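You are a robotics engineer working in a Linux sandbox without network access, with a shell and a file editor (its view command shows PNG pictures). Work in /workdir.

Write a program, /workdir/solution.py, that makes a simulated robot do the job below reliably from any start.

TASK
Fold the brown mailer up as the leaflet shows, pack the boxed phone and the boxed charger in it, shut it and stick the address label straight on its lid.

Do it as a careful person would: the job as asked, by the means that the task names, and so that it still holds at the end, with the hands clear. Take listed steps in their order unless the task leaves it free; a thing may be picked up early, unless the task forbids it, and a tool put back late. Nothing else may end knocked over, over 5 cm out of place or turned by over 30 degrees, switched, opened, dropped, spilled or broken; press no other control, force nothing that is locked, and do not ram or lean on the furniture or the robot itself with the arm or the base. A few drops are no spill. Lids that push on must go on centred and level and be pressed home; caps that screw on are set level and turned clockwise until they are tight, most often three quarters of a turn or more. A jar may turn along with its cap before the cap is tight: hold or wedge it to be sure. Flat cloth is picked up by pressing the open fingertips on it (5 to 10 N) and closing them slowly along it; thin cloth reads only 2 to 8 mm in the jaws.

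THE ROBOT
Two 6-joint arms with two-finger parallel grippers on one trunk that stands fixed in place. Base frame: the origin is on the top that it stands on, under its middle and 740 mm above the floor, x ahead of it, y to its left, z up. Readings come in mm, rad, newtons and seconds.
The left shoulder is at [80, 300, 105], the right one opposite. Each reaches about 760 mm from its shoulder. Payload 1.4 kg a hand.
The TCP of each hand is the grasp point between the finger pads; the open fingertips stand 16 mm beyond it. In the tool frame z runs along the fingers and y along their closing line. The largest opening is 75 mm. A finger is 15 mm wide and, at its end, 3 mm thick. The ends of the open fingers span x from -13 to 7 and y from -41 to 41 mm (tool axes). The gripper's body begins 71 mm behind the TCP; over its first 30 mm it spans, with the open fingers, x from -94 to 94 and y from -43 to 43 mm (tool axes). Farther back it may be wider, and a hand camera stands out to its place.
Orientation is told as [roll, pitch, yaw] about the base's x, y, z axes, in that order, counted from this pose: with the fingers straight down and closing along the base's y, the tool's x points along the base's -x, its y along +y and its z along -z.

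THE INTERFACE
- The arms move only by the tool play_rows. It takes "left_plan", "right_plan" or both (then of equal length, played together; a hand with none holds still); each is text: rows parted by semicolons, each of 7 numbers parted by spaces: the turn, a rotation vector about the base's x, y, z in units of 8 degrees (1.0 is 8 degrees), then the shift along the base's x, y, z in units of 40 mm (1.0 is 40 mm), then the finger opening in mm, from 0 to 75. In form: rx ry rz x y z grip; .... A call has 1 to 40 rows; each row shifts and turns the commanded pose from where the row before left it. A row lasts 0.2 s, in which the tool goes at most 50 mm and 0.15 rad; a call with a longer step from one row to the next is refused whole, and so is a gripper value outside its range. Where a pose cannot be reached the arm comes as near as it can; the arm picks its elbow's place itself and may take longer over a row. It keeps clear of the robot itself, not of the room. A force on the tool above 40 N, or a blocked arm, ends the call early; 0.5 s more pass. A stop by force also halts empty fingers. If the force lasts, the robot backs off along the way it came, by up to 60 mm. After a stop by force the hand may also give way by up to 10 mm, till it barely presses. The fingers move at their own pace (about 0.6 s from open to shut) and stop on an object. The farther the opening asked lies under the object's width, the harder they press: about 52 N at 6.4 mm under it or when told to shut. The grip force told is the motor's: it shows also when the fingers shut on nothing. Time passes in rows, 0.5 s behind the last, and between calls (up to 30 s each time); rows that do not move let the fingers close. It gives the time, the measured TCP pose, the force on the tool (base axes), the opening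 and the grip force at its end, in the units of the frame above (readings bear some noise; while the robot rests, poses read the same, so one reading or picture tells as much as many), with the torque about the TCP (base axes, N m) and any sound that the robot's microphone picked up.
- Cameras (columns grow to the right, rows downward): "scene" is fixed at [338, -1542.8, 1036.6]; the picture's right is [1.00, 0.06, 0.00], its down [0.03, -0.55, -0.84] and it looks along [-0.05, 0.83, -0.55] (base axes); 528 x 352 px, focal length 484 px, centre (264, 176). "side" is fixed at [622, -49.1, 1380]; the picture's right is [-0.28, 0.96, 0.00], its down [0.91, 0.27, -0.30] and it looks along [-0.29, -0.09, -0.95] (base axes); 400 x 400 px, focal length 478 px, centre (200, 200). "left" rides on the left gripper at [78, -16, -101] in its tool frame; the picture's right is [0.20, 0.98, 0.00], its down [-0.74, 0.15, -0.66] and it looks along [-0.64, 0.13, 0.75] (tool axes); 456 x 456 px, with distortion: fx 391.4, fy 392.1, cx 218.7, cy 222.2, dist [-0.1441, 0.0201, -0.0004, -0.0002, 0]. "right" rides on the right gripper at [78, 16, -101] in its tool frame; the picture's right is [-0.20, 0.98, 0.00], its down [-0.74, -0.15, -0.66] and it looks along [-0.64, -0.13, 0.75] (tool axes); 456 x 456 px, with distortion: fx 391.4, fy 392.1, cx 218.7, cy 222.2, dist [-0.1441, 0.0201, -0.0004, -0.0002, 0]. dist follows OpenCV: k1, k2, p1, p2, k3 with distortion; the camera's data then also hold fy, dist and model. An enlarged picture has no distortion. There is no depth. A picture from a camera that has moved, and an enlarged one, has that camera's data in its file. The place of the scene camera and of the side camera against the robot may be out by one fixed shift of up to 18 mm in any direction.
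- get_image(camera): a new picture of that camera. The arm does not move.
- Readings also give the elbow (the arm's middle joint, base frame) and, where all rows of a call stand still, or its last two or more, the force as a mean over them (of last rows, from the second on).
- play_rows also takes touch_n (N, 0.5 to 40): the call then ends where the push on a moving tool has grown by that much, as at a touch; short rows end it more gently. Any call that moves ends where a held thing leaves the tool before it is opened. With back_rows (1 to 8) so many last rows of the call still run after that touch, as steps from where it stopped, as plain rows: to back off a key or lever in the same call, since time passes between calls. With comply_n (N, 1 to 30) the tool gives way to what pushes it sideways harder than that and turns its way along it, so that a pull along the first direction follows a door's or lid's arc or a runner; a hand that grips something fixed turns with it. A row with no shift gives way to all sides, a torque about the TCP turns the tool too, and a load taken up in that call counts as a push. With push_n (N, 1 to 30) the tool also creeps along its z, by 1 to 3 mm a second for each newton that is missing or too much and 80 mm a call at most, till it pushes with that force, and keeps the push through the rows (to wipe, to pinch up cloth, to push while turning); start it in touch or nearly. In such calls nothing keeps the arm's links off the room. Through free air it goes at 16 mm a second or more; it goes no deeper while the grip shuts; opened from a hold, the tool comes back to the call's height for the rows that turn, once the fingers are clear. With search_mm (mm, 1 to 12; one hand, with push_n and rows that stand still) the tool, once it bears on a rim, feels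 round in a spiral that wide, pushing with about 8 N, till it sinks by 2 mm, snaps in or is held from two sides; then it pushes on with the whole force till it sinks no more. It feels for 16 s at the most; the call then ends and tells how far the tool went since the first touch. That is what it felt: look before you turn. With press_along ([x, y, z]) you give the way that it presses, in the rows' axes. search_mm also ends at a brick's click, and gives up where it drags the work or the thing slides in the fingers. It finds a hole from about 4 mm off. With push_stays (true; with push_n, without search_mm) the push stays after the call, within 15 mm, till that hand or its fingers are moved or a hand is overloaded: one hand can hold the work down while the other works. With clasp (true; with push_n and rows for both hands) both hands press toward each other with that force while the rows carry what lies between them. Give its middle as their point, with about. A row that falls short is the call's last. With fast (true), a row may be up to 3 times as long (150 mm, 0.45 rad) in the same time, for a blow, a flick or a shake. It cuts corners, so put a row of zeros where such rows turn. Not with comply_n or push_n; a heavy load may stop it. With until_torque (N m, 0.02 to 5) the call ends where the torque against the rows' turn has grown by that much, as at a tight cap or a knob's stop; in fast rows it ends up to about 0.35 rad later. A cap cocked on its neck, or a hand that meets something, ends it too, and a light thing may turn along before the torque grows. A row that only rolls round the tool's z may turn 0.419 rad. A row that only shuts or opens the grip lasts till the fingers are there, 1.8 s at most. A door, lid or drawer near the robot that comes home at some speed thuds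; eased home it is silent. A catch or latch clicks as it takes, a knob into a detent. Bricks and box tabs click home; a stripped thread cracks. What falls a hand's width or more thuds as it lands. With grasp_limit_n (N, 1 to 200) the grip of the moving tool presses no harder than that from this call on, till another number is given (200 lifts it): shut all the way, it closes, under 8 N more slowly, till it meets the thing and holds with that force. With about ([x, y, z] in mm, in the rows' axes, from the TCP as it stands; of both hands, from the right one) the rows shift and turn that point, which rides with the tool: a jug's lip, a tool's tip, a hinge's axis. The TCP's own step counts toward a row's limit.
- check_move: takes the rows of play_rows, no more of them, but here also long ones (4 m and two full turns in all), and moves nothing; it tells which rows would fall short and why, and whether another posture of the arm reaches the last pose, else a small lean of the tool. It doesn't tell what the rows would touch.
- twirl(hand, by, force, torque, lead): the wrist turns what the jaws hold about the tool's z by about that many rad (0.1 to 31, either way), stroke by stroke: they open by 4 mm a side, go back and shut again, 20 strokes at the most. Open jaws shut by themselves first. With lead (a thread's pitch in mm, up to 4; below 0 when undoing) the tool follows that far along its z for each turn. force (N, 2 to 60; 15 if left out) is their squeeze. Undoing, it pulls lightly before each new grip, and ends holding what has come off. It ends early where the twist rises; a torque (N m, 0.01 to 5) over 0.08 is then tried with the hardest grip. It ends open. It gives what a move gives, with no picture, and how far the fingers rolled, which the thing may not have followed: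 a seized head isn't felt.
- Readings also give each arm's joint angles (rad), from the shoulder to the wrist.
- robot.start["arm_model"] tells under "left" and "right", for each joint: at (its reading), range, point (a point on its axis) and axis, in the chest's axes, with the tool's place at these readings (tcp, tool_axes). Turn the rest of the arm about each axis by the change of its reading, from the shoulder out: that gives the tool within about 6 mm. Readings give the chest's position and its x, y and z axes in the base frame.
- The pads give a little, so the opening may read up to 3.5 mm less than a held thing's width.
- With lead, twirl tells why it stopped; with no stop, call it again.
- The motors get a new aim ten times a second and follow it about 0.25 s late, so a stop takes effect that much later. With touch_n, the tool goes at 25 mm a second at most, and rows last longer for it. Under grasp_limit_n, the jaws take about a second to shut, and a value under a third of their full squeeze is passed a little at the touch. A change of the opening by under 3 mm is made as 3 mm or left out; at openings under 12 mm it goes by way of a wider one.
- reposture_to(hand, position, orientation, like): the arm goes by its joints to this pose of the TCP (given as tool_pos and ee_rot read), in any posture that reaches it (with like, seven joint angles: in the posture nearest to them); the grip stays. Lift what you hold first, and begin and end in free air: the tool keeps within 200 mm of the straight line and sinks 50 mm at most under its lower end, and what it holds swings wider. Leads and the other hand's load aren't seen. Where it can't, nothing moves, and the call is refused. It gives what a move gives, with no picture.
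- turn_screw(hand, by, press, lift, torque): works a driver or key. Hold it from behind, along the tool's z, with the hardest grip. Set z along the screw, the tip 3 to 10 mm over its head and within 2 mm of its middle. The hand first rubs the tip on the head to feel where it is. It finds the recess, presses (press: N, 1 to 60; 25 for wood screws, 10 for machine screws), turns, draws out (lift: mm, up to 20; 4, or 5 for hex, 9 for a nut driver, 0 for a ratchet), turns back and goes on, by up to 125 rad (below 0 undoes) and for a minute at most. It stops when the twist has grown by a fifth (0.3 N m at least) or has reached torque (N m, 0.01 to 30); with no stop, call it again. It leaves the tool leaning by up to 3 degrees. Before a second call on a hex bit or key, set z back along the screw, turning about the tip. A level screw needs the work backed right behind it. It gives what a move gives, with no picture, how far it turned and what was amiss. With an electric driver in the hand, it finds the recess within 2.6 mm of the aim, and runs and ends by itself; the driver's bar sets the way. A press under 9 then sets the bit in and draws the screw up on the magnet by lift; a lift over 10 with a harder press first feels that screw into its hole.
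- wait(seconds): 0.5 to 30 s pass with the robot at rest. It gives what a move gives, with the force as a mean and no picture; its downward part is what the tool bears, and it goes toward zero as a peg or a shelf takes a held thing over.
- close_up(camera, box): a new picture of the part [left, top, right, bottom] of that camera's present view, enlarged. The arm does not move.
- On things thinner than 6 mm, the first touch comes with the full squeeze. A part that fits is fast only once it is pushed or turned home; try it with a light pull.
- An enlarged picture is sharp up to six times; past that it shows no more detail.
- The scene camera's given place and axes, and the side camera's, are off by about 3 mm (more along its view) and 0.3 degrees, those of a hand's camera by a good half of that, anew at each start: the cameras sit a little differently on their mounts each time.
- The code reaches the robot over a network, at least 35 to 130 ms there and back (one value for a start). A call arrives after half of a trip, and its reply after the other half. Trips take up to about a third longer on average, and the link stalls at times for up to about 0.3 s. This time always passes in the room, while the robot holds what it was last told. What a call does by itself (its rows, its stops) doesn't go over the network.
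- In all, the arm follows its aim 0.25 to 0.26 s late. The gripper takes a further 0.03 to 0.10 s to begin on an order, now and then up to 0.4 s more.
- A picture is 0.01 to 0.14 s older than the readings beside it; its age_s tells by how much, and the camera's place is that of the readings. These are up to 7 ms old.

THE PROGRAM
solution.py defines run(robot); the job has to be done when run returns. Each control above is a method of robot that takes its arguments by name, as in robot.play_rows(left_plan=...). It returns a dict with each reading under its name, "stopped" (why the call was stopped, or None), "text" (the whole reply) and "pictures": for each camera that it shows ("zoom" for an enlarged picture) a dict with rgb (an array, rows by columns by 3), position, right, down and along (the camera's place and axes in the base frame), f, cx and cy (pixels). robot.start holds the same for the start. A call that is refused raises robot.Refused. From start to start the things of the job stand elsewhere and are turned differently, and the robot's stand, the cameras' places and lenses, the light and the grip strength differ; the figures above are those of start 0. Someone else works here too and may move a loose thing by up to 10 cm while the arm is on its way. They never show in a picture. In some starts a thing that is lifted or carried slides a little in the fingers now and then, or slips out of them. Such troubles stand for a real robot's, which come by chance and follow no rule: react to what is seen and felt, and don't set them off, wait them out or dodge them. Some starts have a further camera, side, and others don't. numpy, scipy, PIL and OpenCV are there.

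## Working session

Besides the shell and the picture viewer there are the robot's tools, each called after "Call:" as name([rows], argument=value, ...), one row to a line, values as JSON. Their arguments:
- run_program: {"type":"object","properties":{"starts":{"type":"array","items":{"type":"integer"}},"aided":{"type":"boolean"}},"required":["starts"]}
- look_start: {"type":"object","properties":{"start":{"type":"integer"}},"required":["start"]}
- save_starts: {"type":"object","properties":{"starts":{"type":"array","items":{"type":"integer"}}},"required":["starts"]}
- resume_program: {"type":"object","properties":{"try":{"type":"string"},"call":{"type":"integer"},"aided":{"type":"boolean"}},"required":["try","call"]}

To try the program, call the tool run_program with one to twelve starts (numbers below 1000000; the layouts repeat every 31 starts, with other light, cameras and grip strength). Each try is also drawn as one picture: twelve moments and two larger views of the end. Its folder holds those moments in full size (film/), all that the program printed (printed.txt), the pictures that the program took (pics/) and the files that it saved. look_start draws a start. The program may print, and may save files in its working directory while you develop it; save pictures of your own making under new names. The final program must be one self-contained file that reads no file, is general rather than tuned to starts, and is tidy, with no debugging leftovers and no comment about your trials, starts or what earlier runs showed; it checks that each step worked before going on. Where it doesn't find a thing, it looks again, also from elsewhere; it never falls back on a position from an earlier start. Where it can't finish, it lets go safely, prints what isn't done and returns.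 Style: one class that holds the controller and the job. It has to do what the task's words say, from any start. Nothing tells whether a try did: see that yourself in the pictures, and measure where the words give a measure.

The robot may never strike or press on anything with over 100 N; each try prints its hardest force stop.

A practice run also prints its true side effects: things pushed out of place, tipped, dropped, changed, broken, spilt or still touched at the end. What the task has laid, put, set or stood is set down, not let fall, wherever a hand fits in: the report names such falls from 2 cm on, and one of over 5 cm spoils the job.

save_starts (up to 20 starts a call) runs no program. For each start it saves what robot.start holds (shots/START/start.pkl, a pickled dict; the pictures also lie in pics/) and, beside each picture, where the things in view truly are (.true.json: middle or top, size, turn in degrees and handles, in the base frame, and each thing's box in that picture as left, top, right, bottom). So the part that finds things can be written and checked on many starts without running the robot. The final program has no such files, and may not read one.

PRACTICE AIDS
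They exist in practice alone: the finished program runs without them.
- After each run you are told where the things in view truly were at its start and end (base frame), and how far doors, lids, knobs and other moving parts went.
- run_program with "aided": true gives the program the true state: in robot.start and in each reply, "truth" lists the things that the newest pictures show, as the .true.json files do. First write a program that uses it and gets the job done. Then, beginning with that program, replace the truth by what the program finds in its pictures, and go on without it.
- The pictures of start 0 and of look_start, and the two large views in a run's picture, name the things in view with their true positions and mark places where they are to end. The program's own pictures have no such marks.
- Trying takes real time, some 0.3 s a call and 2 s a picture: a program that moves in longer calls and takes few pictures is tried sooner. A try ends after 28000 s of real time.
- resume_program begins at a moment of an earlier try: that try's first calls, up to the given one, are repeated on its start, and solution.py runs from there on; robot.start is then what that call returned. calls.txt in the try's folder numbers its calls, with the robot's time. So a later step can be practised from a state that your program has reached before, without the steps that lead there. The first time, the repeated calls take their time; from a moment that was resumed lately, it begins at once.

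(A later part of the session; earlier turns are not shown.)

```bash
cd /workdir && cat src/b_arm.py src/c_plan.py
```

```text
class MailerJob:
    """The controller of both arms, what they see, and the job."""

    def __init__(self, robot):
        self.robot = robot
        self.reading = robot.start
        self.arms = {hand: self.arm_geometry(robot.start['arm_model'][hand]) for hand in HANDS}
        self.cameras = dict(robot.start['pictures'])
        self.fixed_cameras = [camera for camera in ('side', 'scene') if camera in self.cameras]
        self.errors = {part: np.zeros(6) for part in (*product(HANDS, ('joints', 'base', 'hand camera')),
                                                      *product(self.fixed_cameras, ['fixed camera']))}
        self.grip = {hand: np.clip(self.opening(hand), 0, 75) for hand in HANDS}
        self.aim, self.sent, self.heard = {}, {}, ''
        self.anchor(*HANDS)
        self.hand_camera = {hand: inverse(self.read_pose(hand)) @ eye_of(self.cameras[hand]) for hand in HANDS}
        self.sheet = self.flat_sheet()
        self.box, self.edge, self.wall = None, np.inf, self.arms['left'].foot[1] + 120
        self.folds = dict.fromkeys(HINGES, 0.0)
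        self.last_seen, self.fast, self.tones, self.backdrop = None, set(), {}, []
        self.things, self.held, self.label_place, self.finished = {}, None, None, set()
        self.random = np.random.default_rng(0)

    # ---------------------------------------------------------------- kinematics

    def arm_geometry(self, model):
        """The arm's axes and links in the posture nearest to the model's that points the tool straight down."""
        chest = np.array(self.reading['chest position'])
        arm = Record(at=np.array(model['at'])[JOINTS], range=np.array(model['range'])[JOINTS].T,
                     point=np.array(model['point'])[JOINTS] + chest, axis=unit(np.array(model['axis'])[JOINTS]))
        home = vec(0, *arm.at[1:3], np.pi - arm.at[1:3].sum(), np.pi / 2, 0)
        links = self.links(arm, home)
        arm.rest = arm.at
        arm.at, arm.axis, arm.point = home, rotate(links, arm.axis), rotate(links, arm.point) + links[:, :3, 3]
        arm.tool = links[5] @ pose(rotation(rotation_vector(np.array(model['tool_axes']).T)), model['tcp'] + chest)
        arm.foot, wrist = arm.point[0] * [1, 1, 0], vec(*arm.point[5, :2], arm.point[4, 2])
        arm.plane = [complex(x - arm.foot[0], z) for x, _, z in (*arm.point[1:4], wrist)]
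        arm.wrist = apply(inverse(arm.tool), wrist)
        arm.sense = np.sign([arm.axis[0, 2], 1, 1, 1, arm.axis[4, 0], arm.axis[5, 2]])
        return arm

    @staticmethod
    def links(arm, joints):
        links = turn(arm.axis * np.degrees(joints - arm.at)[..., None], arm.point)
        for j in range(1, 6):
            links[..., j, :, :] = links[..., j - 1, :, :] @ links[..., j, :, :]
        return links

    def forward(self, hand, joints):
        return self.links(self.arms[hand], joints)[..., 5, :, :] @ self.arms[hand].tool

    def solve(self, hand, target):
        """The joint angles of a pose, and by how many degrees they stay within their ranges."""
        arm = self.arms[hand]
        wrist = apply(target, arm.wrist) - arm.foot
        heading = np.arctan2(wrist[..., 1], wrist[..., 0])
        axes = target[..., :3, :3] * np.diag(TOOL_DOWN)
        level = (axes[..., 0, :] + 1j * axes[..., 1, :]) * np.exp(-1j * heading)[..., None]
        pitch = np.arctan2(level[..., 2].real, axes[..., 2, 2])
        swing = -np.arcsin(np.clip(level[..., 2].imag, -1, 1))
        spin = np.arctan2(level[..., 0].imag, level[..., 1].imag)
        shoulder, elbow, knuckle, centre = arm.plane
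        upper, fore = elbow - shoulder, knuckle - elbow
        span = norm(wrist[..., :2]) + 1j * wrist[..., 2] + (knuckle - centre) * np.exp(-1j * pitch) - shoulder
        cosine = (abs(span) ** 2 - abs(upper) ** 2 - abs(fore) ** 2) / (2 * abs(upper) * abs(fore))
        bend = np.angle(fore / upper) + np.arccos(np.clip(cosine, -1, 1))
        lift = -np.angle(span / (upper + fore * np.exp(-1j * bend)))
        joints = arm.at + arm.sense * vec(heading, lift, bend, pitch - lift - bend, swing, spin)
        low, high = self.limits(hand)
        room = np.degrees(np.minimum(joints - low, high - joints).min(-1))
        return joints, np.min([room, 100 * (0.95 - cosine), self.unfolded(joints)], 0)

    def limits(self, hand):
        return self.arms[hand].range + np.radians(self.errors[hand, 'joints'])

    @staticmethod
    def unfolded(joints):
        """By how many degrees the elbow may bend further before the hand meets its own arm."""
        return 169 - np.degrees(joints[..., 2] + joints[..., 3] / 2)

    def sag(self, hand, joints):
        """How far the arm's own weight bends each joint beyond its reading."""
        arm = self.arms[hand]
        links, point = self.links(arm, joints), arm.point
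        middles = np.array([point[0], (point[1] + point[2]) / 2, (point[2] + point[3]) / 2 + [40, 0, 0], point[4],
                            point[5] + [0, 0, 20], point[5] + [-5, 0, -50]])
        borne = np.triu(np.ones((6, 6))) * vec(0, 1.3, 0.9, 0.45, 0.35, 0.7) * 9.81e-3
        lever = (borne @ (rotate(links, middles) + links[..., :3, 3])
                 - borne.sum(1)[:, None] * (rotate(links, point) + links[..., :3, 3]))
        return SAG_PER_NM * np.cross(lever, rotate(links, arm.axis))[..., 2]

    def correction(self, hand, joints):
        """The motion from where the TCP reads at these joint angles to where it truly is.

        The joints' offsets turn the tool in its resting posture, but don't shift it there.
        """
        arm, offsets = self.arms[hand], np.radians(self.errors[hand, 'joints'])
        bent, base = joints + offsets + np.radians(self.sag(hand, joints)), BASE_LEAN + self.errors[hand, 'base']
        true, read, true_rest, read_rest = self.forward(hand, np.array([bent, joints, arm.rest + offsets, arm.rest]))
        return shift(base[3:] - (true_rest - read_rest)[:3, 3]) @ turn(base[:3], arm.foot) @ true @ inverse(read)

    # ---------------------------------------------------------------- readings

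    def joints(self, hand):
        return np.array(self.reading[hand + '_joint angles'])[JOINTS]

    def read_pose(self, hand):
        axes = Rotation.from_euler('xyz', self.reading[hand + '_ee_rot']).as_matrix()
        return pose(axes @ TOOL_DOWN, self.reading[hand + '_tool_pos'])

    def tool(self, hand):
        return self.correction(hand, self.joints(hand)) @ self.read_pose(hand)

    def tip(self, hand):
        return apply(self.tool(hand), TIP)

    def lag(self, hand):
        return apply(self.aim[hand], TIP) - self.tip(hand)

    def force(self, hand):
        return np.array(self.reading.get(hand + '_mean force', self.reading[hand + '_wrist_force']))

    def opening(self, hand):
        return self.reading[hand + '_gripper_width']

    def take(self, reply):
        self.reading = reply
        self.heard += ' '.join(re.findall('heard:.*', reply['text']))
        if self.held and self.held.name != 'label' and not self.grasps(self.held.hand, self.held.name):
            name, self.held = self.held.name, None
            raise RuntimeError(f'the {name} slipped from the fingers')

    def grasps(self, hand, name):
        return -4.7 < self.opening(hand) - SIZES[name][1] < 4

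    def free_hands(self):
        return [hand for hand in HANDS if not self.held or hand != self.held.hand]

    def wait(self, seconds):
        self.take(self.robot.wait(seconds=seconds))

    # ---------------------------------------------------------------- motion

    def anchor(self, *hands):
        """Count the next rows from where the hands have got to."""
        for hand in hands:
            self.aim[hand], self.sent[hand] = self.tool(hand), self.read_pose(hand)

    def command(self, hand, target):
        """The pose to ask for so that the TCP truly gets to the target."""
        asked = target
        for _ in range(2):
            asked = inverse(self.correction(hand, self.solve(hand, asked)[0])) @ target
        return asked

    def row(self, hand, target, opening):
        last = self.sent[hand]
        if not np.allclose(target, self.aim[hand], atol=1e-6):
            self.sent[hand] = self.command(hand, target)
        self.aim[hand], self.grip[hand] = target, opening
        numbers = [*rotation_vector(self.sent[hand] @ inverse(last)) / 8, *(self.sent[hand] - last)[:3, 3] / 40]
        return ' '.join(f'{number:.5f}' for number in numbers) + f' {opening:.1f}'

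    def move(self, hand, *path, grip=None, step=10.0, rest=0, both=False, **options):
        """Take a hand through poses in rows of `step` mm, and return whether it got to the end.

        `grip` is an opening to take at once, or a list of openings to reach along with the poses. With `both`, the
        other hand goes along as if the two were one body.
        """
        path, other = path or [self.aim[hand]], inverse(self.aim[hand]) @ self.aim[OTHER[hand]]
        grips = np.broadcast_to(self.grip[hand] if grip is None else grip, len(path))
        rows = [(self.aim[hand], self.grip[hand] if np.ndim(grip) else grips[0])]
        for target, opening in zip(path, grips):
            last, was = rows[-1]
            count = max(norm((target - last)[:3, 3]) / step, norm(rotation_vector(target @ inverse(last))) / min(7, step))
            parts = np.linspace(0, 1, int(count) + 2)[1:]
            rows += zip(between(last, target, parts), was + parts * (opening - was))
        rows = rows[1:] + rows[-1:] * rest
        for first in range(0, len(rows), 40):
            plans = {hand + '_plan': ';'.join(self.row(hand, *row) for row in rows[first:first + 40])}
            if both:
                plans[OTHER[hand] + '_plan'] = ';'.join(self.row(OTHER[hand], target @ other, opening)
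                                                        for target, opening in rows[first:first + 40])
            self.take(self.robot.play_rows(**plans, **options))
            if self.reading['stopped'] or 'out of reach' in self.reading['text']:
                self.anchor(hand)
                slipped = re.search(r'row (\d+).*left the tool', self.reading['text'])
                if not slipped:
                    return False
                poses, openings = zip(*rows[first + int(slipped[1]):] or rows[-1:])
                return self.move(hand, *poses, grip=openings, step=1.2 * step, **options)
        return True

    def nudge(self, hand, offset, **options):
        return self.move(hand, shift(offset) @ self.aim[hand], **options)

    def strain(self, hand, goal, most, grip=None, within=2.5):
        """Lead the command ahead of a loaded tool, by `most` mm at the most, until its tip is at the goal."""
        for share in (0.75, 1, 1):
            lead = share * self.lag(hand)
            if not self.move(hand, shift(lead * most / max(most, norm(lead))) @ goal, grip=grip, step=4):
                return False
            if norm(apply(goal, TIP) - self.tip(hand)) < within:
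                break
        return True

    def press(self, hand, force, rows=9):
        """Bear on what lies just below the fingers, and keep bearing on it."""
        return self.move(hand, rest=rows, push_n=force, press_along=[0, 0, -1], push_stays=True)

    def rise(self, hand, height):
        self.anchor(hand)
        return self.nudge(hand, vec(0, 0, height), step=12)

    def withdraw(self, hand, distance):
        self.anchor(hand)
        return self.move(hand, backed(self.aim[hand], distance), step=12)

    # ---------------------------------------------------------------- keeping clear

    def balls(self, hand, target, joints, opening):
        """The hand and its arm as balls; the first four are the ends of the fingers."""
        arm = self.arms[hand]
        parts = np.vstack([np.repeat(FINGER, 2, 0), PALM, vec(*HAND_CAMERA) * [1, -OUTWARD[hand], 1, 1],
                           *([] if hand in self.free_hands() else self.held.load)])
        finger = np.r_[np.tile(SIDES, len(FINGER)), np.zeros(len(parts) - 2 * len(FINGER))]
        parts[finger < 0, 1] *= -1
        spread = np.multiply.outer(opening, finger / 2)[..., None] * target[..., None, :3, 1]
        lift, bend, pitch = np.moveaxis(np.exp(-1j * np.cumsum((joints - arm.at)[..., 1:4, None], -2)), -2, 0)
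        shoulder, elbow, knuckle, wrist = arm.plane
        upper, fore = (elbow - shoulder) * lift, (knuckle - elbow) * bend
        spots = shoulder + np.concatenate([upper * np.linspace(0.5, 1, 3), upper + fore * np.linspace(0.06 + 0.2j, 1, 6),
                                           upper + fore + (wrist - knuckle + vec(0, 62)) * pitch], -1)
        level = spots.real * np.exp(1j * arm.sense[0] * joints[..., :1])
        centres = np.concatenate([apply(target, parts[:, :3]) + spread,
                                  arm.foot + vec(level.real, level.imag, spots.imag)], -2)
        return vec(*np.moveaxis(centres, -1, 0), np.r_[parts[:, 3], np.full(spots.shape[-1], 40.0)])

    def balls_at(self, hand, target, opening=0.0):
        return self.balls(hand, target, self.solve(hand, target)[0], opening)

    def balls_now(self, hand):
        return self.balls(hand, self.tool(hand), self.joints(hand), self.opening(hand))

    def room_blocks(self, skip=()):
        """The table, the robot's pole and shoulders, all that lies behind and beside it, and the things."""
        blocks = [block(WORLD, (-500, -1500, -60), (min(self.edge, 900), 1500, 0)),
                  block(WORLD, (-50, -50, 0), (50, 50, 900)), block(WORLD, (-500, -1500, 0), (-60, 1500, 500)),
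                  *[block(shift(self.arms[hand].foot), (-42, -42, 0), (42, 42, 145)) for hand in HANDS],
                  block(WORLD, (-500, self.wall - 8, -300), (1500, 1500, 900))]
        if self.last_seen is None:
            return blocks + [block(WORLD, (170, -1500, 0), (900, 1500, SIZES['feeder'][2]))]
        return blocks + [block(frame, np.multiply(SIZES[name], (-0.5, -0.5, 0)), np.multiply(SIZES[name], (0.5, 0.5, 1)))
                         for name, frame in self.things.items() if name not in skip]

    def surroundings(self, box=None, folds=None, skip=()):
        """The room's blocks and the mailer's panels, as they are or as they will be."""
        box, blocks = self.box if box is None else box, self.room_blocks(skip)
        for name, panel in panel_poses({**self.folds, **(folds or {})}).items():
            if name not in skip and box is not None:
                low, high = np.min(PANELS[name][3], 0), np.max(PANELS[name][3], 0) - (25 * (name[0] == 'wing'), 0)
                blocks.append(block(box @ panel, (*low, 0), (*high, CARD)))
        return np.stack(np.broadcast_arrays(*blocks, WORLD if box is None else box)[:-1], -3)

    def trouble(self, hand, target, blocks, opening=0.0, other=None, margin=5.0):
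        """Zero where the arm reaches a pose with room to spare, and the greater the less it does."""
        joints, room = self.solve(hand, target)
        balls = self.balls(hand, target, joints, opening)
        trouble = short_of(room, margin) ** 2 + (short_of(gaps(balls[..., 4:, :], blocks), margin) ** 2).sum(-1) / 4
        return trouble if other is None else trouble + short_of(apart(balls, other), margin + 4) ** 2 / 4

    def route(self, hand, first, last, blocks, opening, wary):
        """Poses through free air from one pose to another, along which every joint turns evenly; None if none."""
        weight, (low, high) = np.degrees(vec(7, 7, 6, 4, 3.5, 2)), self.limits(hand)
        ends, other = np.clip(self.solve(hand, np.array([first, last]))[0], low, high), self.balls_now(OTHER[hand])

        def steps(a, b, size):
            return np.linspace(a, b, int(norm((b - a) * weight) / size) + 2)[1:]

        def clearance(joints):
            balls = self.balls(hand, self.forward(hand, joints), joints, opening)
            return np.min([gaps(balls, blocks).min(-1), apart(balls, other) + 8, 6 * self.unfolded(joints)], 0)

        def free(a, b, margin):
            joints = steps(a, b, 18)
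            near_ends = (end_gaps - 2 + 0.1 * norm((joints[:, None] - ends) * weight)).min(1)
            return (clearance(joints) >= np.minimum(margin, near_ends)).all()

        def sample():
            lifted = shift(vec(*self.random.normal(0, 60, 2), self.random.uniform(0, 220))) @ between(
                first, last, np.clip(self.random.uniform(-0.3, 1.3), 0, 1))
            spread = self.random.normal(0, self.random.choice([0.1, 0.3, 0.6]), 6)
            return np.clip(self.solve(hand, lifted)[0] + spread, low + 0.07, high - 0.07)

        def search(margin, tries):
            if free(*ends, margin):
                return list(ends)
            trees = [[[end]] for end in ends]
            for _ in range(tries):
                joints, reached = sample(), []
                for tree in trees:
                    way = tree[norm((np.array([way[-1] for way in tree]) - joints) * weight).argmin()]
                    for end in (joints, steps(way[-1], joints, 90)[0]):
                        if free(way[-1], end, margin):
                            tree.append(way + [end])
                            reached += [tree[-1]] * (end is joints)
                            break
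                if len(reached) == 2:
                    return shorten(reached[0] + reached[1][-2::-1], margin)
            return None

        def shorten(way, margin):
            for _ in range(4):
                way = way[:1] + [q for a, b in zip(way, way[1:]) for q in steps(a, b, 90)]
                short, k = way[:1], 0
                while k < len(way) - 1:
                    k = next(n for n in range(len(way) - 1, k, -1) if n == k + 1 or free(way[k], way[n], margin))
                    short.append(way[k])
                way = short[::-1]
            return way

        end_gaps = clearance(ends)
        way = wary and search(45, 300) or search(24, 150) or search(12, 300) or search(4, 400)
        return way and [*self.forward(hand, np.vstack([steps(a, b, 42) for a, b in zip(way, way[1:])]))[:-1], last]

    def travel(self, hand, goal, grip=None, blocks=None):
        """Move a hand through free air as near to a goal as it reaches, and make up for what the arm falls short."""
        (joints, room), (low, high) = self.solve(hand, goal), self.limits(hand)
        if room < 1:
            goal = self.forward(hand, np.clip(joints, low + 0.03, high - 0.03))
        blocks = self.surroundings() if blocks is None else blocks
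        for attempt in range(3):
            self.anchor(hand)
            path = self.route(hand, self.aim[hand], goal, blocks, self.grip[hand] if grip is None else grip, attempt > 0)
            require(path, f'the {hand} arm finds no free way')
            if self.move(hand, *path, grip=grip, step=45):
                self.anchor(hand)
                return norm(self.tip(hand) - apply(goal, TIP)) < 2.5 or self.move(hand, goal)
        raise RuntimeError(f'the {hand} arm was stopped on its way')
```

```bash
cd /workdir && cat src/f_place.py
```

```text
    # ---------------------------------------------------------------- choosing a way and a place

    def overhang(self, at, targets, margin):
        """The cost of a stop below the table's top that isn't well beyond its edge."""
        return short_of(apply(targets, at.point)[..., 0] - self.edge, margin + 11) ** 2 / 4 * (at.place[2] < 0)

    def crowding(self, option, boxes):
        """The cost of the mailer standing, at each pose, in the way of the hand that fetches a thing."""
        if self.held or not option.fetch:
            return np.zeros(len(boxes))
        return (short_of(gaps(option.fetch.balls, self.surroundings(boxes)[:, -len(PANELS):]), 8) ** 2).sum(-1) / 4

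    def screen(self, option, hand, boxes, margin):
        """Roughly what a way would cost a hand with the mailer at each of many poses."""
        worst, hold = self.crowding(option, boxes), option.hold

        def judge(hand, at, choices, costs, skip):
            live = np.flatnonzero(worst < HOPELESS)
            targets = boxes[live, None] @ choices
            costs = costs + short_of(self.solve(hand, targets)[1], margin) ** 2
            best = targets[np.arange(len(live)), costs.argmin(1)]
            costs = costs.min(1) + self.overhang(at, best, margin)
            hopeful = costs < HOPELESS
            blocks = self.surroundings(boxes[live[hopeful]], at.folds, {*PANELS} - {'lid', 'flap'} | {*skip})
            balls = self.balls_at(hand, best[hopeful], at.opening)[:, 5::2]
            costs[hopeful] += (short_of(gaps(balls, blocks), margin - 6) ** 2).sum(-1) / 4
            worst[live] = np.maximum(worst[live], costs)

        for at in option.stops[2::2] + option.stops[:2]:
            turns = np.unique(np.vstack([(0, 0, 0), np.diag(at.give), -np.diag(at.give)]), axis=0)
            judge(hand, at, tip_pose(at.axes @ rotation(turns), at.place, at.point), turns.any(1), option.skip)
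        if hold:
            axes = hold.axes[::1 + 4 * (len(hold.axes) > 40)]
            judge(OTHER[hand], stop(hold.spot, None, folds=option.stops[hold.start].folds), tip_pose(axes, hold.spot),
                  (3 + hold.force) * (1 + axes[:, 2, 2]), hold.skip)
        return worst + option.cost

    def plan(self, hand, stops, skip, box, margin):
        """The poses of a hand's stops, each turned from its wished axes no more than it must be, and their costs."""
        poses, costs = [], []
        for at in stops:
            blocks, change = self.surroundings(box, at.folds, skip), np.zeros(3)
            turns = np.unique(grid(*[(-1, 0, 1)] * 3) * np.minimum(at.give, 20), axis=0)
            for size in (0, 1, 0.7, 0.35, 0.15):
                changes = change + size * turns[:None if size else 1]
                targets = box @ tip_pose(at.axes @ rotation(changes), at.place, at.point)
                cost = (self.trouble(hand, targets, blocks, at.opening, None, margin)
                        + ((changes / np.maximum(at.give, 1e-6)) ** 2).sum(1))
                change = changes[cost.argmin()]
                if cost.min() < 0.05:
                    break
            poses.append(targets[cost.argmin()])
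            costs.append(cost.min() + self.overhang(at, poses[-1], margin))
        return np.array(poses), np.array(costs)

    def plan_hold(self, task, margin):
        """The other hand's pose that holds the mailer best and is clear of the work, and its cost."""
        hold, hand = task.way.hold, OTHER[task.hand]
        offsets = np.unique(grid((-1, 0, 1), (-1, -0.5, 0, 0.5, 1), [0]) * hold.play, axis=0)
        poses = task.box @ tip_pose(hold.axes[:, None], hold.spot + offsets).reshape(-1, 4, 4)
        costs = np.add.outer((3 + hold.force) * (1 + hold.axes[:, 2, 2]), (norm(offsets) / 35) ** 2).ravel()
        costs += (short_of(self.solve(hand, poses)[1], margin + 3) ** 2
                  + short_of(self.solve(hand, backed(poses, 60))[1], 3) ** 2
                  + short_of(self.edge - apply(poses, TIP)[:, 0], 20 * bool(hold.force)) ** 2)
        worst = np.zeros(len(poses))
        for k in range(hold.start, len(task.poses)):
            live = np.argsort(costs + worst)[:max(40, 400 >> k - hold.start)]
            poses, costs, worst, at = poses[live], costs[live], worst[live], task.way.stops[k]
            blocks = self.surroundings(task.box, at.folds, hold.skip)
            busy = self.balls_at(task.hand, task.poses[k], at.opening)
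            flanks = short_of(gaps(self.balls_at(hand, poses)[:, 8:22], blocks), 14) ** 2
            worst = np.maximum(worst, self.trouble(hand, poses, blocks, 0, busy, margin) + flanks.sum(-1) / 40)
        best = np.argmin(costs + worst)
        return poses[best], costs[best] + worst[best]

    def best_task(self, ways, box, margin):
        """The cheapest of some ways with the mailer at a pose, planned for both hands."""
        options = [(option, hand) for option in ways for hand in option.hands]
        rough = [self.screen(*option, box[None], margin)[0] for option in options]
        best = Record(cost=3 * HOPELESS)
        for k in np.argsort(rough)[:4]:
            if rough[k] < best.cost - 1 or best.cost > GOOD and rough[k] < 3 * HOPELESS:
                option, hand = options[k]
                poses, costs = self.plan(hand, option.stops, option.skip, box, margin)
                cost = option.cost + max(*costs, *self.crowding(option, box[None]))
                task = Record(way=option, hand=hand, box=box, poses=poses, hold=None, cost=cost)
                if option.hold and task.cost < HOPELESS:
                    task.hold, cost = self.plan_hold(task, margin)
                    task.cost += cost
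                best = min(best, task, key=lambda task: task.cost)
        return best

    def outlook(self, ways, boxes, margin):
        return np.min([self.screen(option, hand, boxes, margin) for option in ways for hand in option.hands]
                      + [np.full(len(boxes), np.inf)], 0)

    def leeway(self, boxes):
        """How far the mailer at each pose is from the things around it, and from tipping over the table's edge."""
        points = self.mailer_points(WORLD)[::3]
        stands = [block(shift(foot), (-50, -50, 8), (50, 50, 400)) for foot in (
            (0, 0, 0), *[self.arms[hand].foot for hand in HANDS])]
        low = vec(*np.moveaxis(apply(boxes, points), -1, 0), 0)
        return np.min([gaps(low, np.array(self.room_blocks()[5:])).min(-1),
                       gaps(low[:, points[:, 2] > 12], np.array(stands)).min(-1, initial=99),
                       self.edge - 40 - apply(boxes, points.mean(0))[:, 0],
                       self.edge - 65 * ('phone' in self.finished) - boxes[:, 0, 3]], 0)

    def places(self, yaws):
        """Poses where the mailer may lie, turned by these angles; the first is the present one. Also their leeway."""
        x, y, yaw = grid(np.arange(-195, 200, 15), np.arange(-540, 541, 30), yaws).T
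        boxes = flat_pose(x + self.box[0, 3], y + self.box[1, 3], yaw + yaw_of(self.box))
        order = np.argsort(norm(vec(x, y, yaw)))
        within = (boxes[order, 0, 3] > 205) & (abs(boxes[order, 1, 3]) < 420) & (boxes[order, 0, 3] < self.edge)
        boxes = boxes[order[within | (order == order[0])]]
        leeway = np.concatenate([self.leeway(part) for part in np.array_split(boxes, 20)])
        free = leeway > min(3, leeway[0] - 1)
        return boxes[free], leeway[free]

    def pinchable(self):
        return self.folds['front'] > 50 and self.folds['lid'] < 25

    def grips(self):
        """Ways to take the mailer along, each with its hands' poses in the mailer's frame.

        One hand pinches the front wall once that stands. Else one presses on the mailer, or two where it is to turn.
        """
        if self.pinchable():
            side, along, lean = grid(SIDES, (-25, 25, 55), (0, 14, 28)).T
            poses = tip_pose(tool_axes(90 * side, lean), vec(66.4 + 35 * cos(self.folds['front']), side * along, 36.5))
            return [{hand: grip} for hand in self.free_hands() for grip in poses]
        all_axes, left = tool_axes(*grid(range(0, 360, 45), (0, 16, 32)).T), np.sign(self.box[1, 1])
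        if self.fast:
            return [{hand: tip_pose(axes, vec(0, 0, 72))} for hand in self.free_hands() for axes in all_axes
                    if self.is_shut(self.folds)]
        teams = [*zip(HANDS), HANDS] if self.folds['back'] < 20 else zip(HANDS)
        return [{hand: tip_pose(axes, vec(x, 125 * left * OUTWARD[hand] * (len(hands) - 1), 8)) for hand in hands}
                for hands in teams for x in (-40, 40) for axes in all_axes]

    def carries(self):
        """Where the mailer can be brought, at what cost, and a function that brings it to one of these places."""
        boxes, leeway = self.places(range(-180, 180, 10) if self.pinchable() else range(-50, 51, 10))
        count, yaws = len(boxes), yaw_of(boxes)
        spots = vec(boxes[:, 0, 3] / 15, boxes[:, 1, 3] / 30, 5.73 * cos(yaws), 5.73 * sin(yaws))
        first, second = cKDTree(spots).query_pairs(1.75, output_type='ndarray').T
        lengths = (norm(spots[first] - spots[second]) / (12 if self.pinchable() else 4)
                   + (short_of(leeway[first] + leeway[second], 36) / 25) ** 2)
        blocks = self.surroundings(boxes, skip=set(PANELS) - ({'lid', 'flap'} if self.folds['lid'] < 80 else {'floor'}))
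        grips, edges = [None, *self.grips()], [np.zeros((0, 3))]
        for layer, hands in enumerate(grips[1:], 1):
            able = np.ones(count, bool)
            for hand, grip in hands.items():
                able &= (self.solve(hand, boxes @ grip)[1] > 6) & (self.solve(hand, boxes @ backed(grip, 45))[1] > 2)
                able[able] = gaps(self.balls_at(hand, boxes[able] @ grip)[:, 5::2], blocks[able]).min(-1) > 8
                able &= apply(boxes @ grip, TIP)[:, 0] < self.edge - 25 + 130 * self.pinchable()
            turning = self.pinchable() or len(hands) > 1
            both, here = able[first] & able[second] & (turning | (abs(yaws[first] - yaws[second]) < 1)), np.flatnonzero(able)
            edges += [vec(count * layer + first[both], count * layer + second[both], lengths[both]),
                      vec(here, count * layer + here, 3.5 + len(hands) / 2 + 2 * grip[2, 2])]
        starts, ends, lengths = np.concatenate(edges).T
        graph = csr_matrix((lengths, (starts.astype(int), ends.astype(int))), (count * len(grips),) * 2)
        costs, before = dijkstra(graph, False, 0, return_predecessors=True)

        def bring(node):
            path = [node]
            while path[0]:
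                path.insert(0, before[path[0]])
            for layer, nodes in groupby(path, lambda node: node // count):
                if layer and not self.carry(grips[layer], boxes[np.array([*nodes]) % count]):
                    break

        return boxes, costs[:count] + (short_of(leeway, 20) / 10) ** 2, bring

    def find_place(self, ways, later, limit):
        """A function that brings the mailer to where a step and those after it go best; None if none beats `limit`."""
        boxes, costs, bring = self.carries()
        nodes, own = np.flatnonzero(costs[1:] < limit) + 1, np.full(len(boxes), np.inf)
        own[nodes] = self.outlook(ways, boxes[nodes], 9)
        nodes = np.flatnonzero(own < HOPELESS)
        costs[nodes] += self.prospect(later, boxes[nodes], 9)
        hopes, best = costs + own, None
        for _ in range(25):
            node = hopes.argmin()
            if hopes[node] > limit - 1:
                break
            cost = self.best_task(ways, boxes[node], 8).cost
            if cost < HOPELESS and cost + costs[node] < limit:
                best, limit = partial(bring, node), cost + costs[node]
            unlike = norm(vec(*(boxes - boxes[node])[:, :2, 3].T / 40, wrap(yaw_of(boxes) - yaw_of(boxes[node])) / 14))
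            hopes += np.clip(cost - own[node], 0, 20) * np.exp(-unlike ** 2)
            hopes[node] = np.inf
        return best

    def prospect(self, later, boxes, margin):
        """What it costs that later steps go badly, or not at all, with the mailer at each pose."""
        return sum(np.minimum(step.weight, self.outlook(step.ways(), boxes, margin) / 2) for step in later)

    # ---------------------------------------------------------------- doing a task

    def make_room(self, hand, poses, blocks=None):
        """Park the other hand clear of where this one is about to go."""
        balls = self.balls_at(hand, np.array([self.tool(hand), *poses]), 40).reshape(-1, 4)
        self.park(OTHER[hand], self.mailer_points()[::12], blocks, balls)

    def set_hold(self, task):
        """Bring the other hand to its hold; the push is raised in steps, since it overshoots."""
        hand, force = OTHER[task.hand], task.way.hold.force
        self.travel(hand, backed(task.hold, 60), 0)
        require(task.way.hold.start or self.in_place(), 'the mailer was moved')
        require(self.move(hand, task.hold, step=10), 'the holding hand was stopped')
        for push in range(min(force, 7), force + 1, 7) if force else ():
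            if not self.press(hand, push, 5):
                self.press(hand, push / 2)
                break
            if norm(self.force(hand)) > 23:
                break

    def lift_hold(self, task):
        if task.way.hold and norm((self.tool(OTHER[task.hand]) - task.hold)[:3, 3]) < 40:
            self.withdraw(OTHER[task.hand], 60)

    def follow(self, task):
        """Take a hand through its stops. Where it is stopped before its way out, it goes back the way it came."""
        hand, stops, hold = task.hand, task.way.stops[:task.way.until], task.way.hold
        if hold and not hold.start:
            self.make_room(OTHER[hand], [backed(task.hold, 60), task.hold])
            self.set_hold(task)
            self.travel(hand, task.poses[0], stops[0].opening)
        else:
            self.make_room(hand, task.poses)
            self.travel(hand, task.poses[0], stops[0].opening)
            require(self.in_place(), 'the mailer was moved')
        first, openings = 1, [at.opening for at in stops]
        for end, at in enumerate(stops[1:], 2):
            if not (at.firm or at.then or end == len(stops) or stops[end].firm):
                continue
            poses, grips = task.poses[first:end], openings[first:end]
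            arrived = self.strain(hand, poses[0], at.firm, grips) if at.firm else self.move(hand, *poses, grip=grips, step=8)
            reached = first + norm((poses - self.tool(hand))[:, :3, 3]).argmin()
            if not arrived and hold and f'({OTHER[hand]} hand)' in self.reading['text']:
                self.anchor(OTHER[hand])
                self.press(OTHER[hand], hold.force / 2, 5)
                arrived = self.move(hand, *task.poses[reached:end], grip=openings[reached:end], step=8)
            if not arrived:
                way_out = slice(reached - 1, None, -1)
                if end == len(stops):
                    way_out = slice(reached, None)
                    self.lift_hold(task)
                self.move(hand, *task.poses[way_out], grip=openings[way_out], step=8)
                break
            if at.then:
                at.then(task)
            first = end
        if end == len(stops):
            self.folds.update(task.way.result)
        self.lift_hold(task)

    def pause(self, seconds):
        return lambda task: self.wait(seconds)

    def carry(self, grips, boxes):
        """Slide the mailer through poses by some hands' grips, and return whether it came to the last."""
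        for hand, grip in grips.items():
            if hand == next(iter(grips)):
                self.make_room(hand, boxes[::2] @ grip, self.surroundings(boxes[::2]).reshape(-1, 4, 4))
            self.travel(hand, self.box @ backed(grip, 45), 40 * self.pinchable())
        require(self.in_place(), 'the mailer was moved')
        poses = np.array([self.box, *boxes[1:]]) @ grip
        if all(self.move(hand, self.box @ grip) for hand, grip in grips.items()):
            if self.pinchable():
                self.move(hand, grip=0)
                self.move(hand, *raised(poses, 7), poses[-1], step=9)
            else:
                pressed = {'push_n': 11, 'press_along': [0, 0, -1], 'step': 5, 'both': len(grips) > 1}
                self.move(hand, *poses[[0] * 7], *poses, **pressed)
                self.nudge(hand, self.lag(hand) * (1, 1, 0), rest=2, **pressed)
            box = self.tool(hand) @ inverse(grip)
            self.box = flat_pose(*box[:2, 3], yaw_of(box))
        for hand in grips:
            self.move(hand, grip=30 * self.pinchable())
            self.withdraw(hand, 50)
        self.look()
        return norm((self.box - boxes[-1])[:2, 3]) < 20 and abs(wrap(yaw_of(self.box) - yaw_of(boxes[-1]))) < 10
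```

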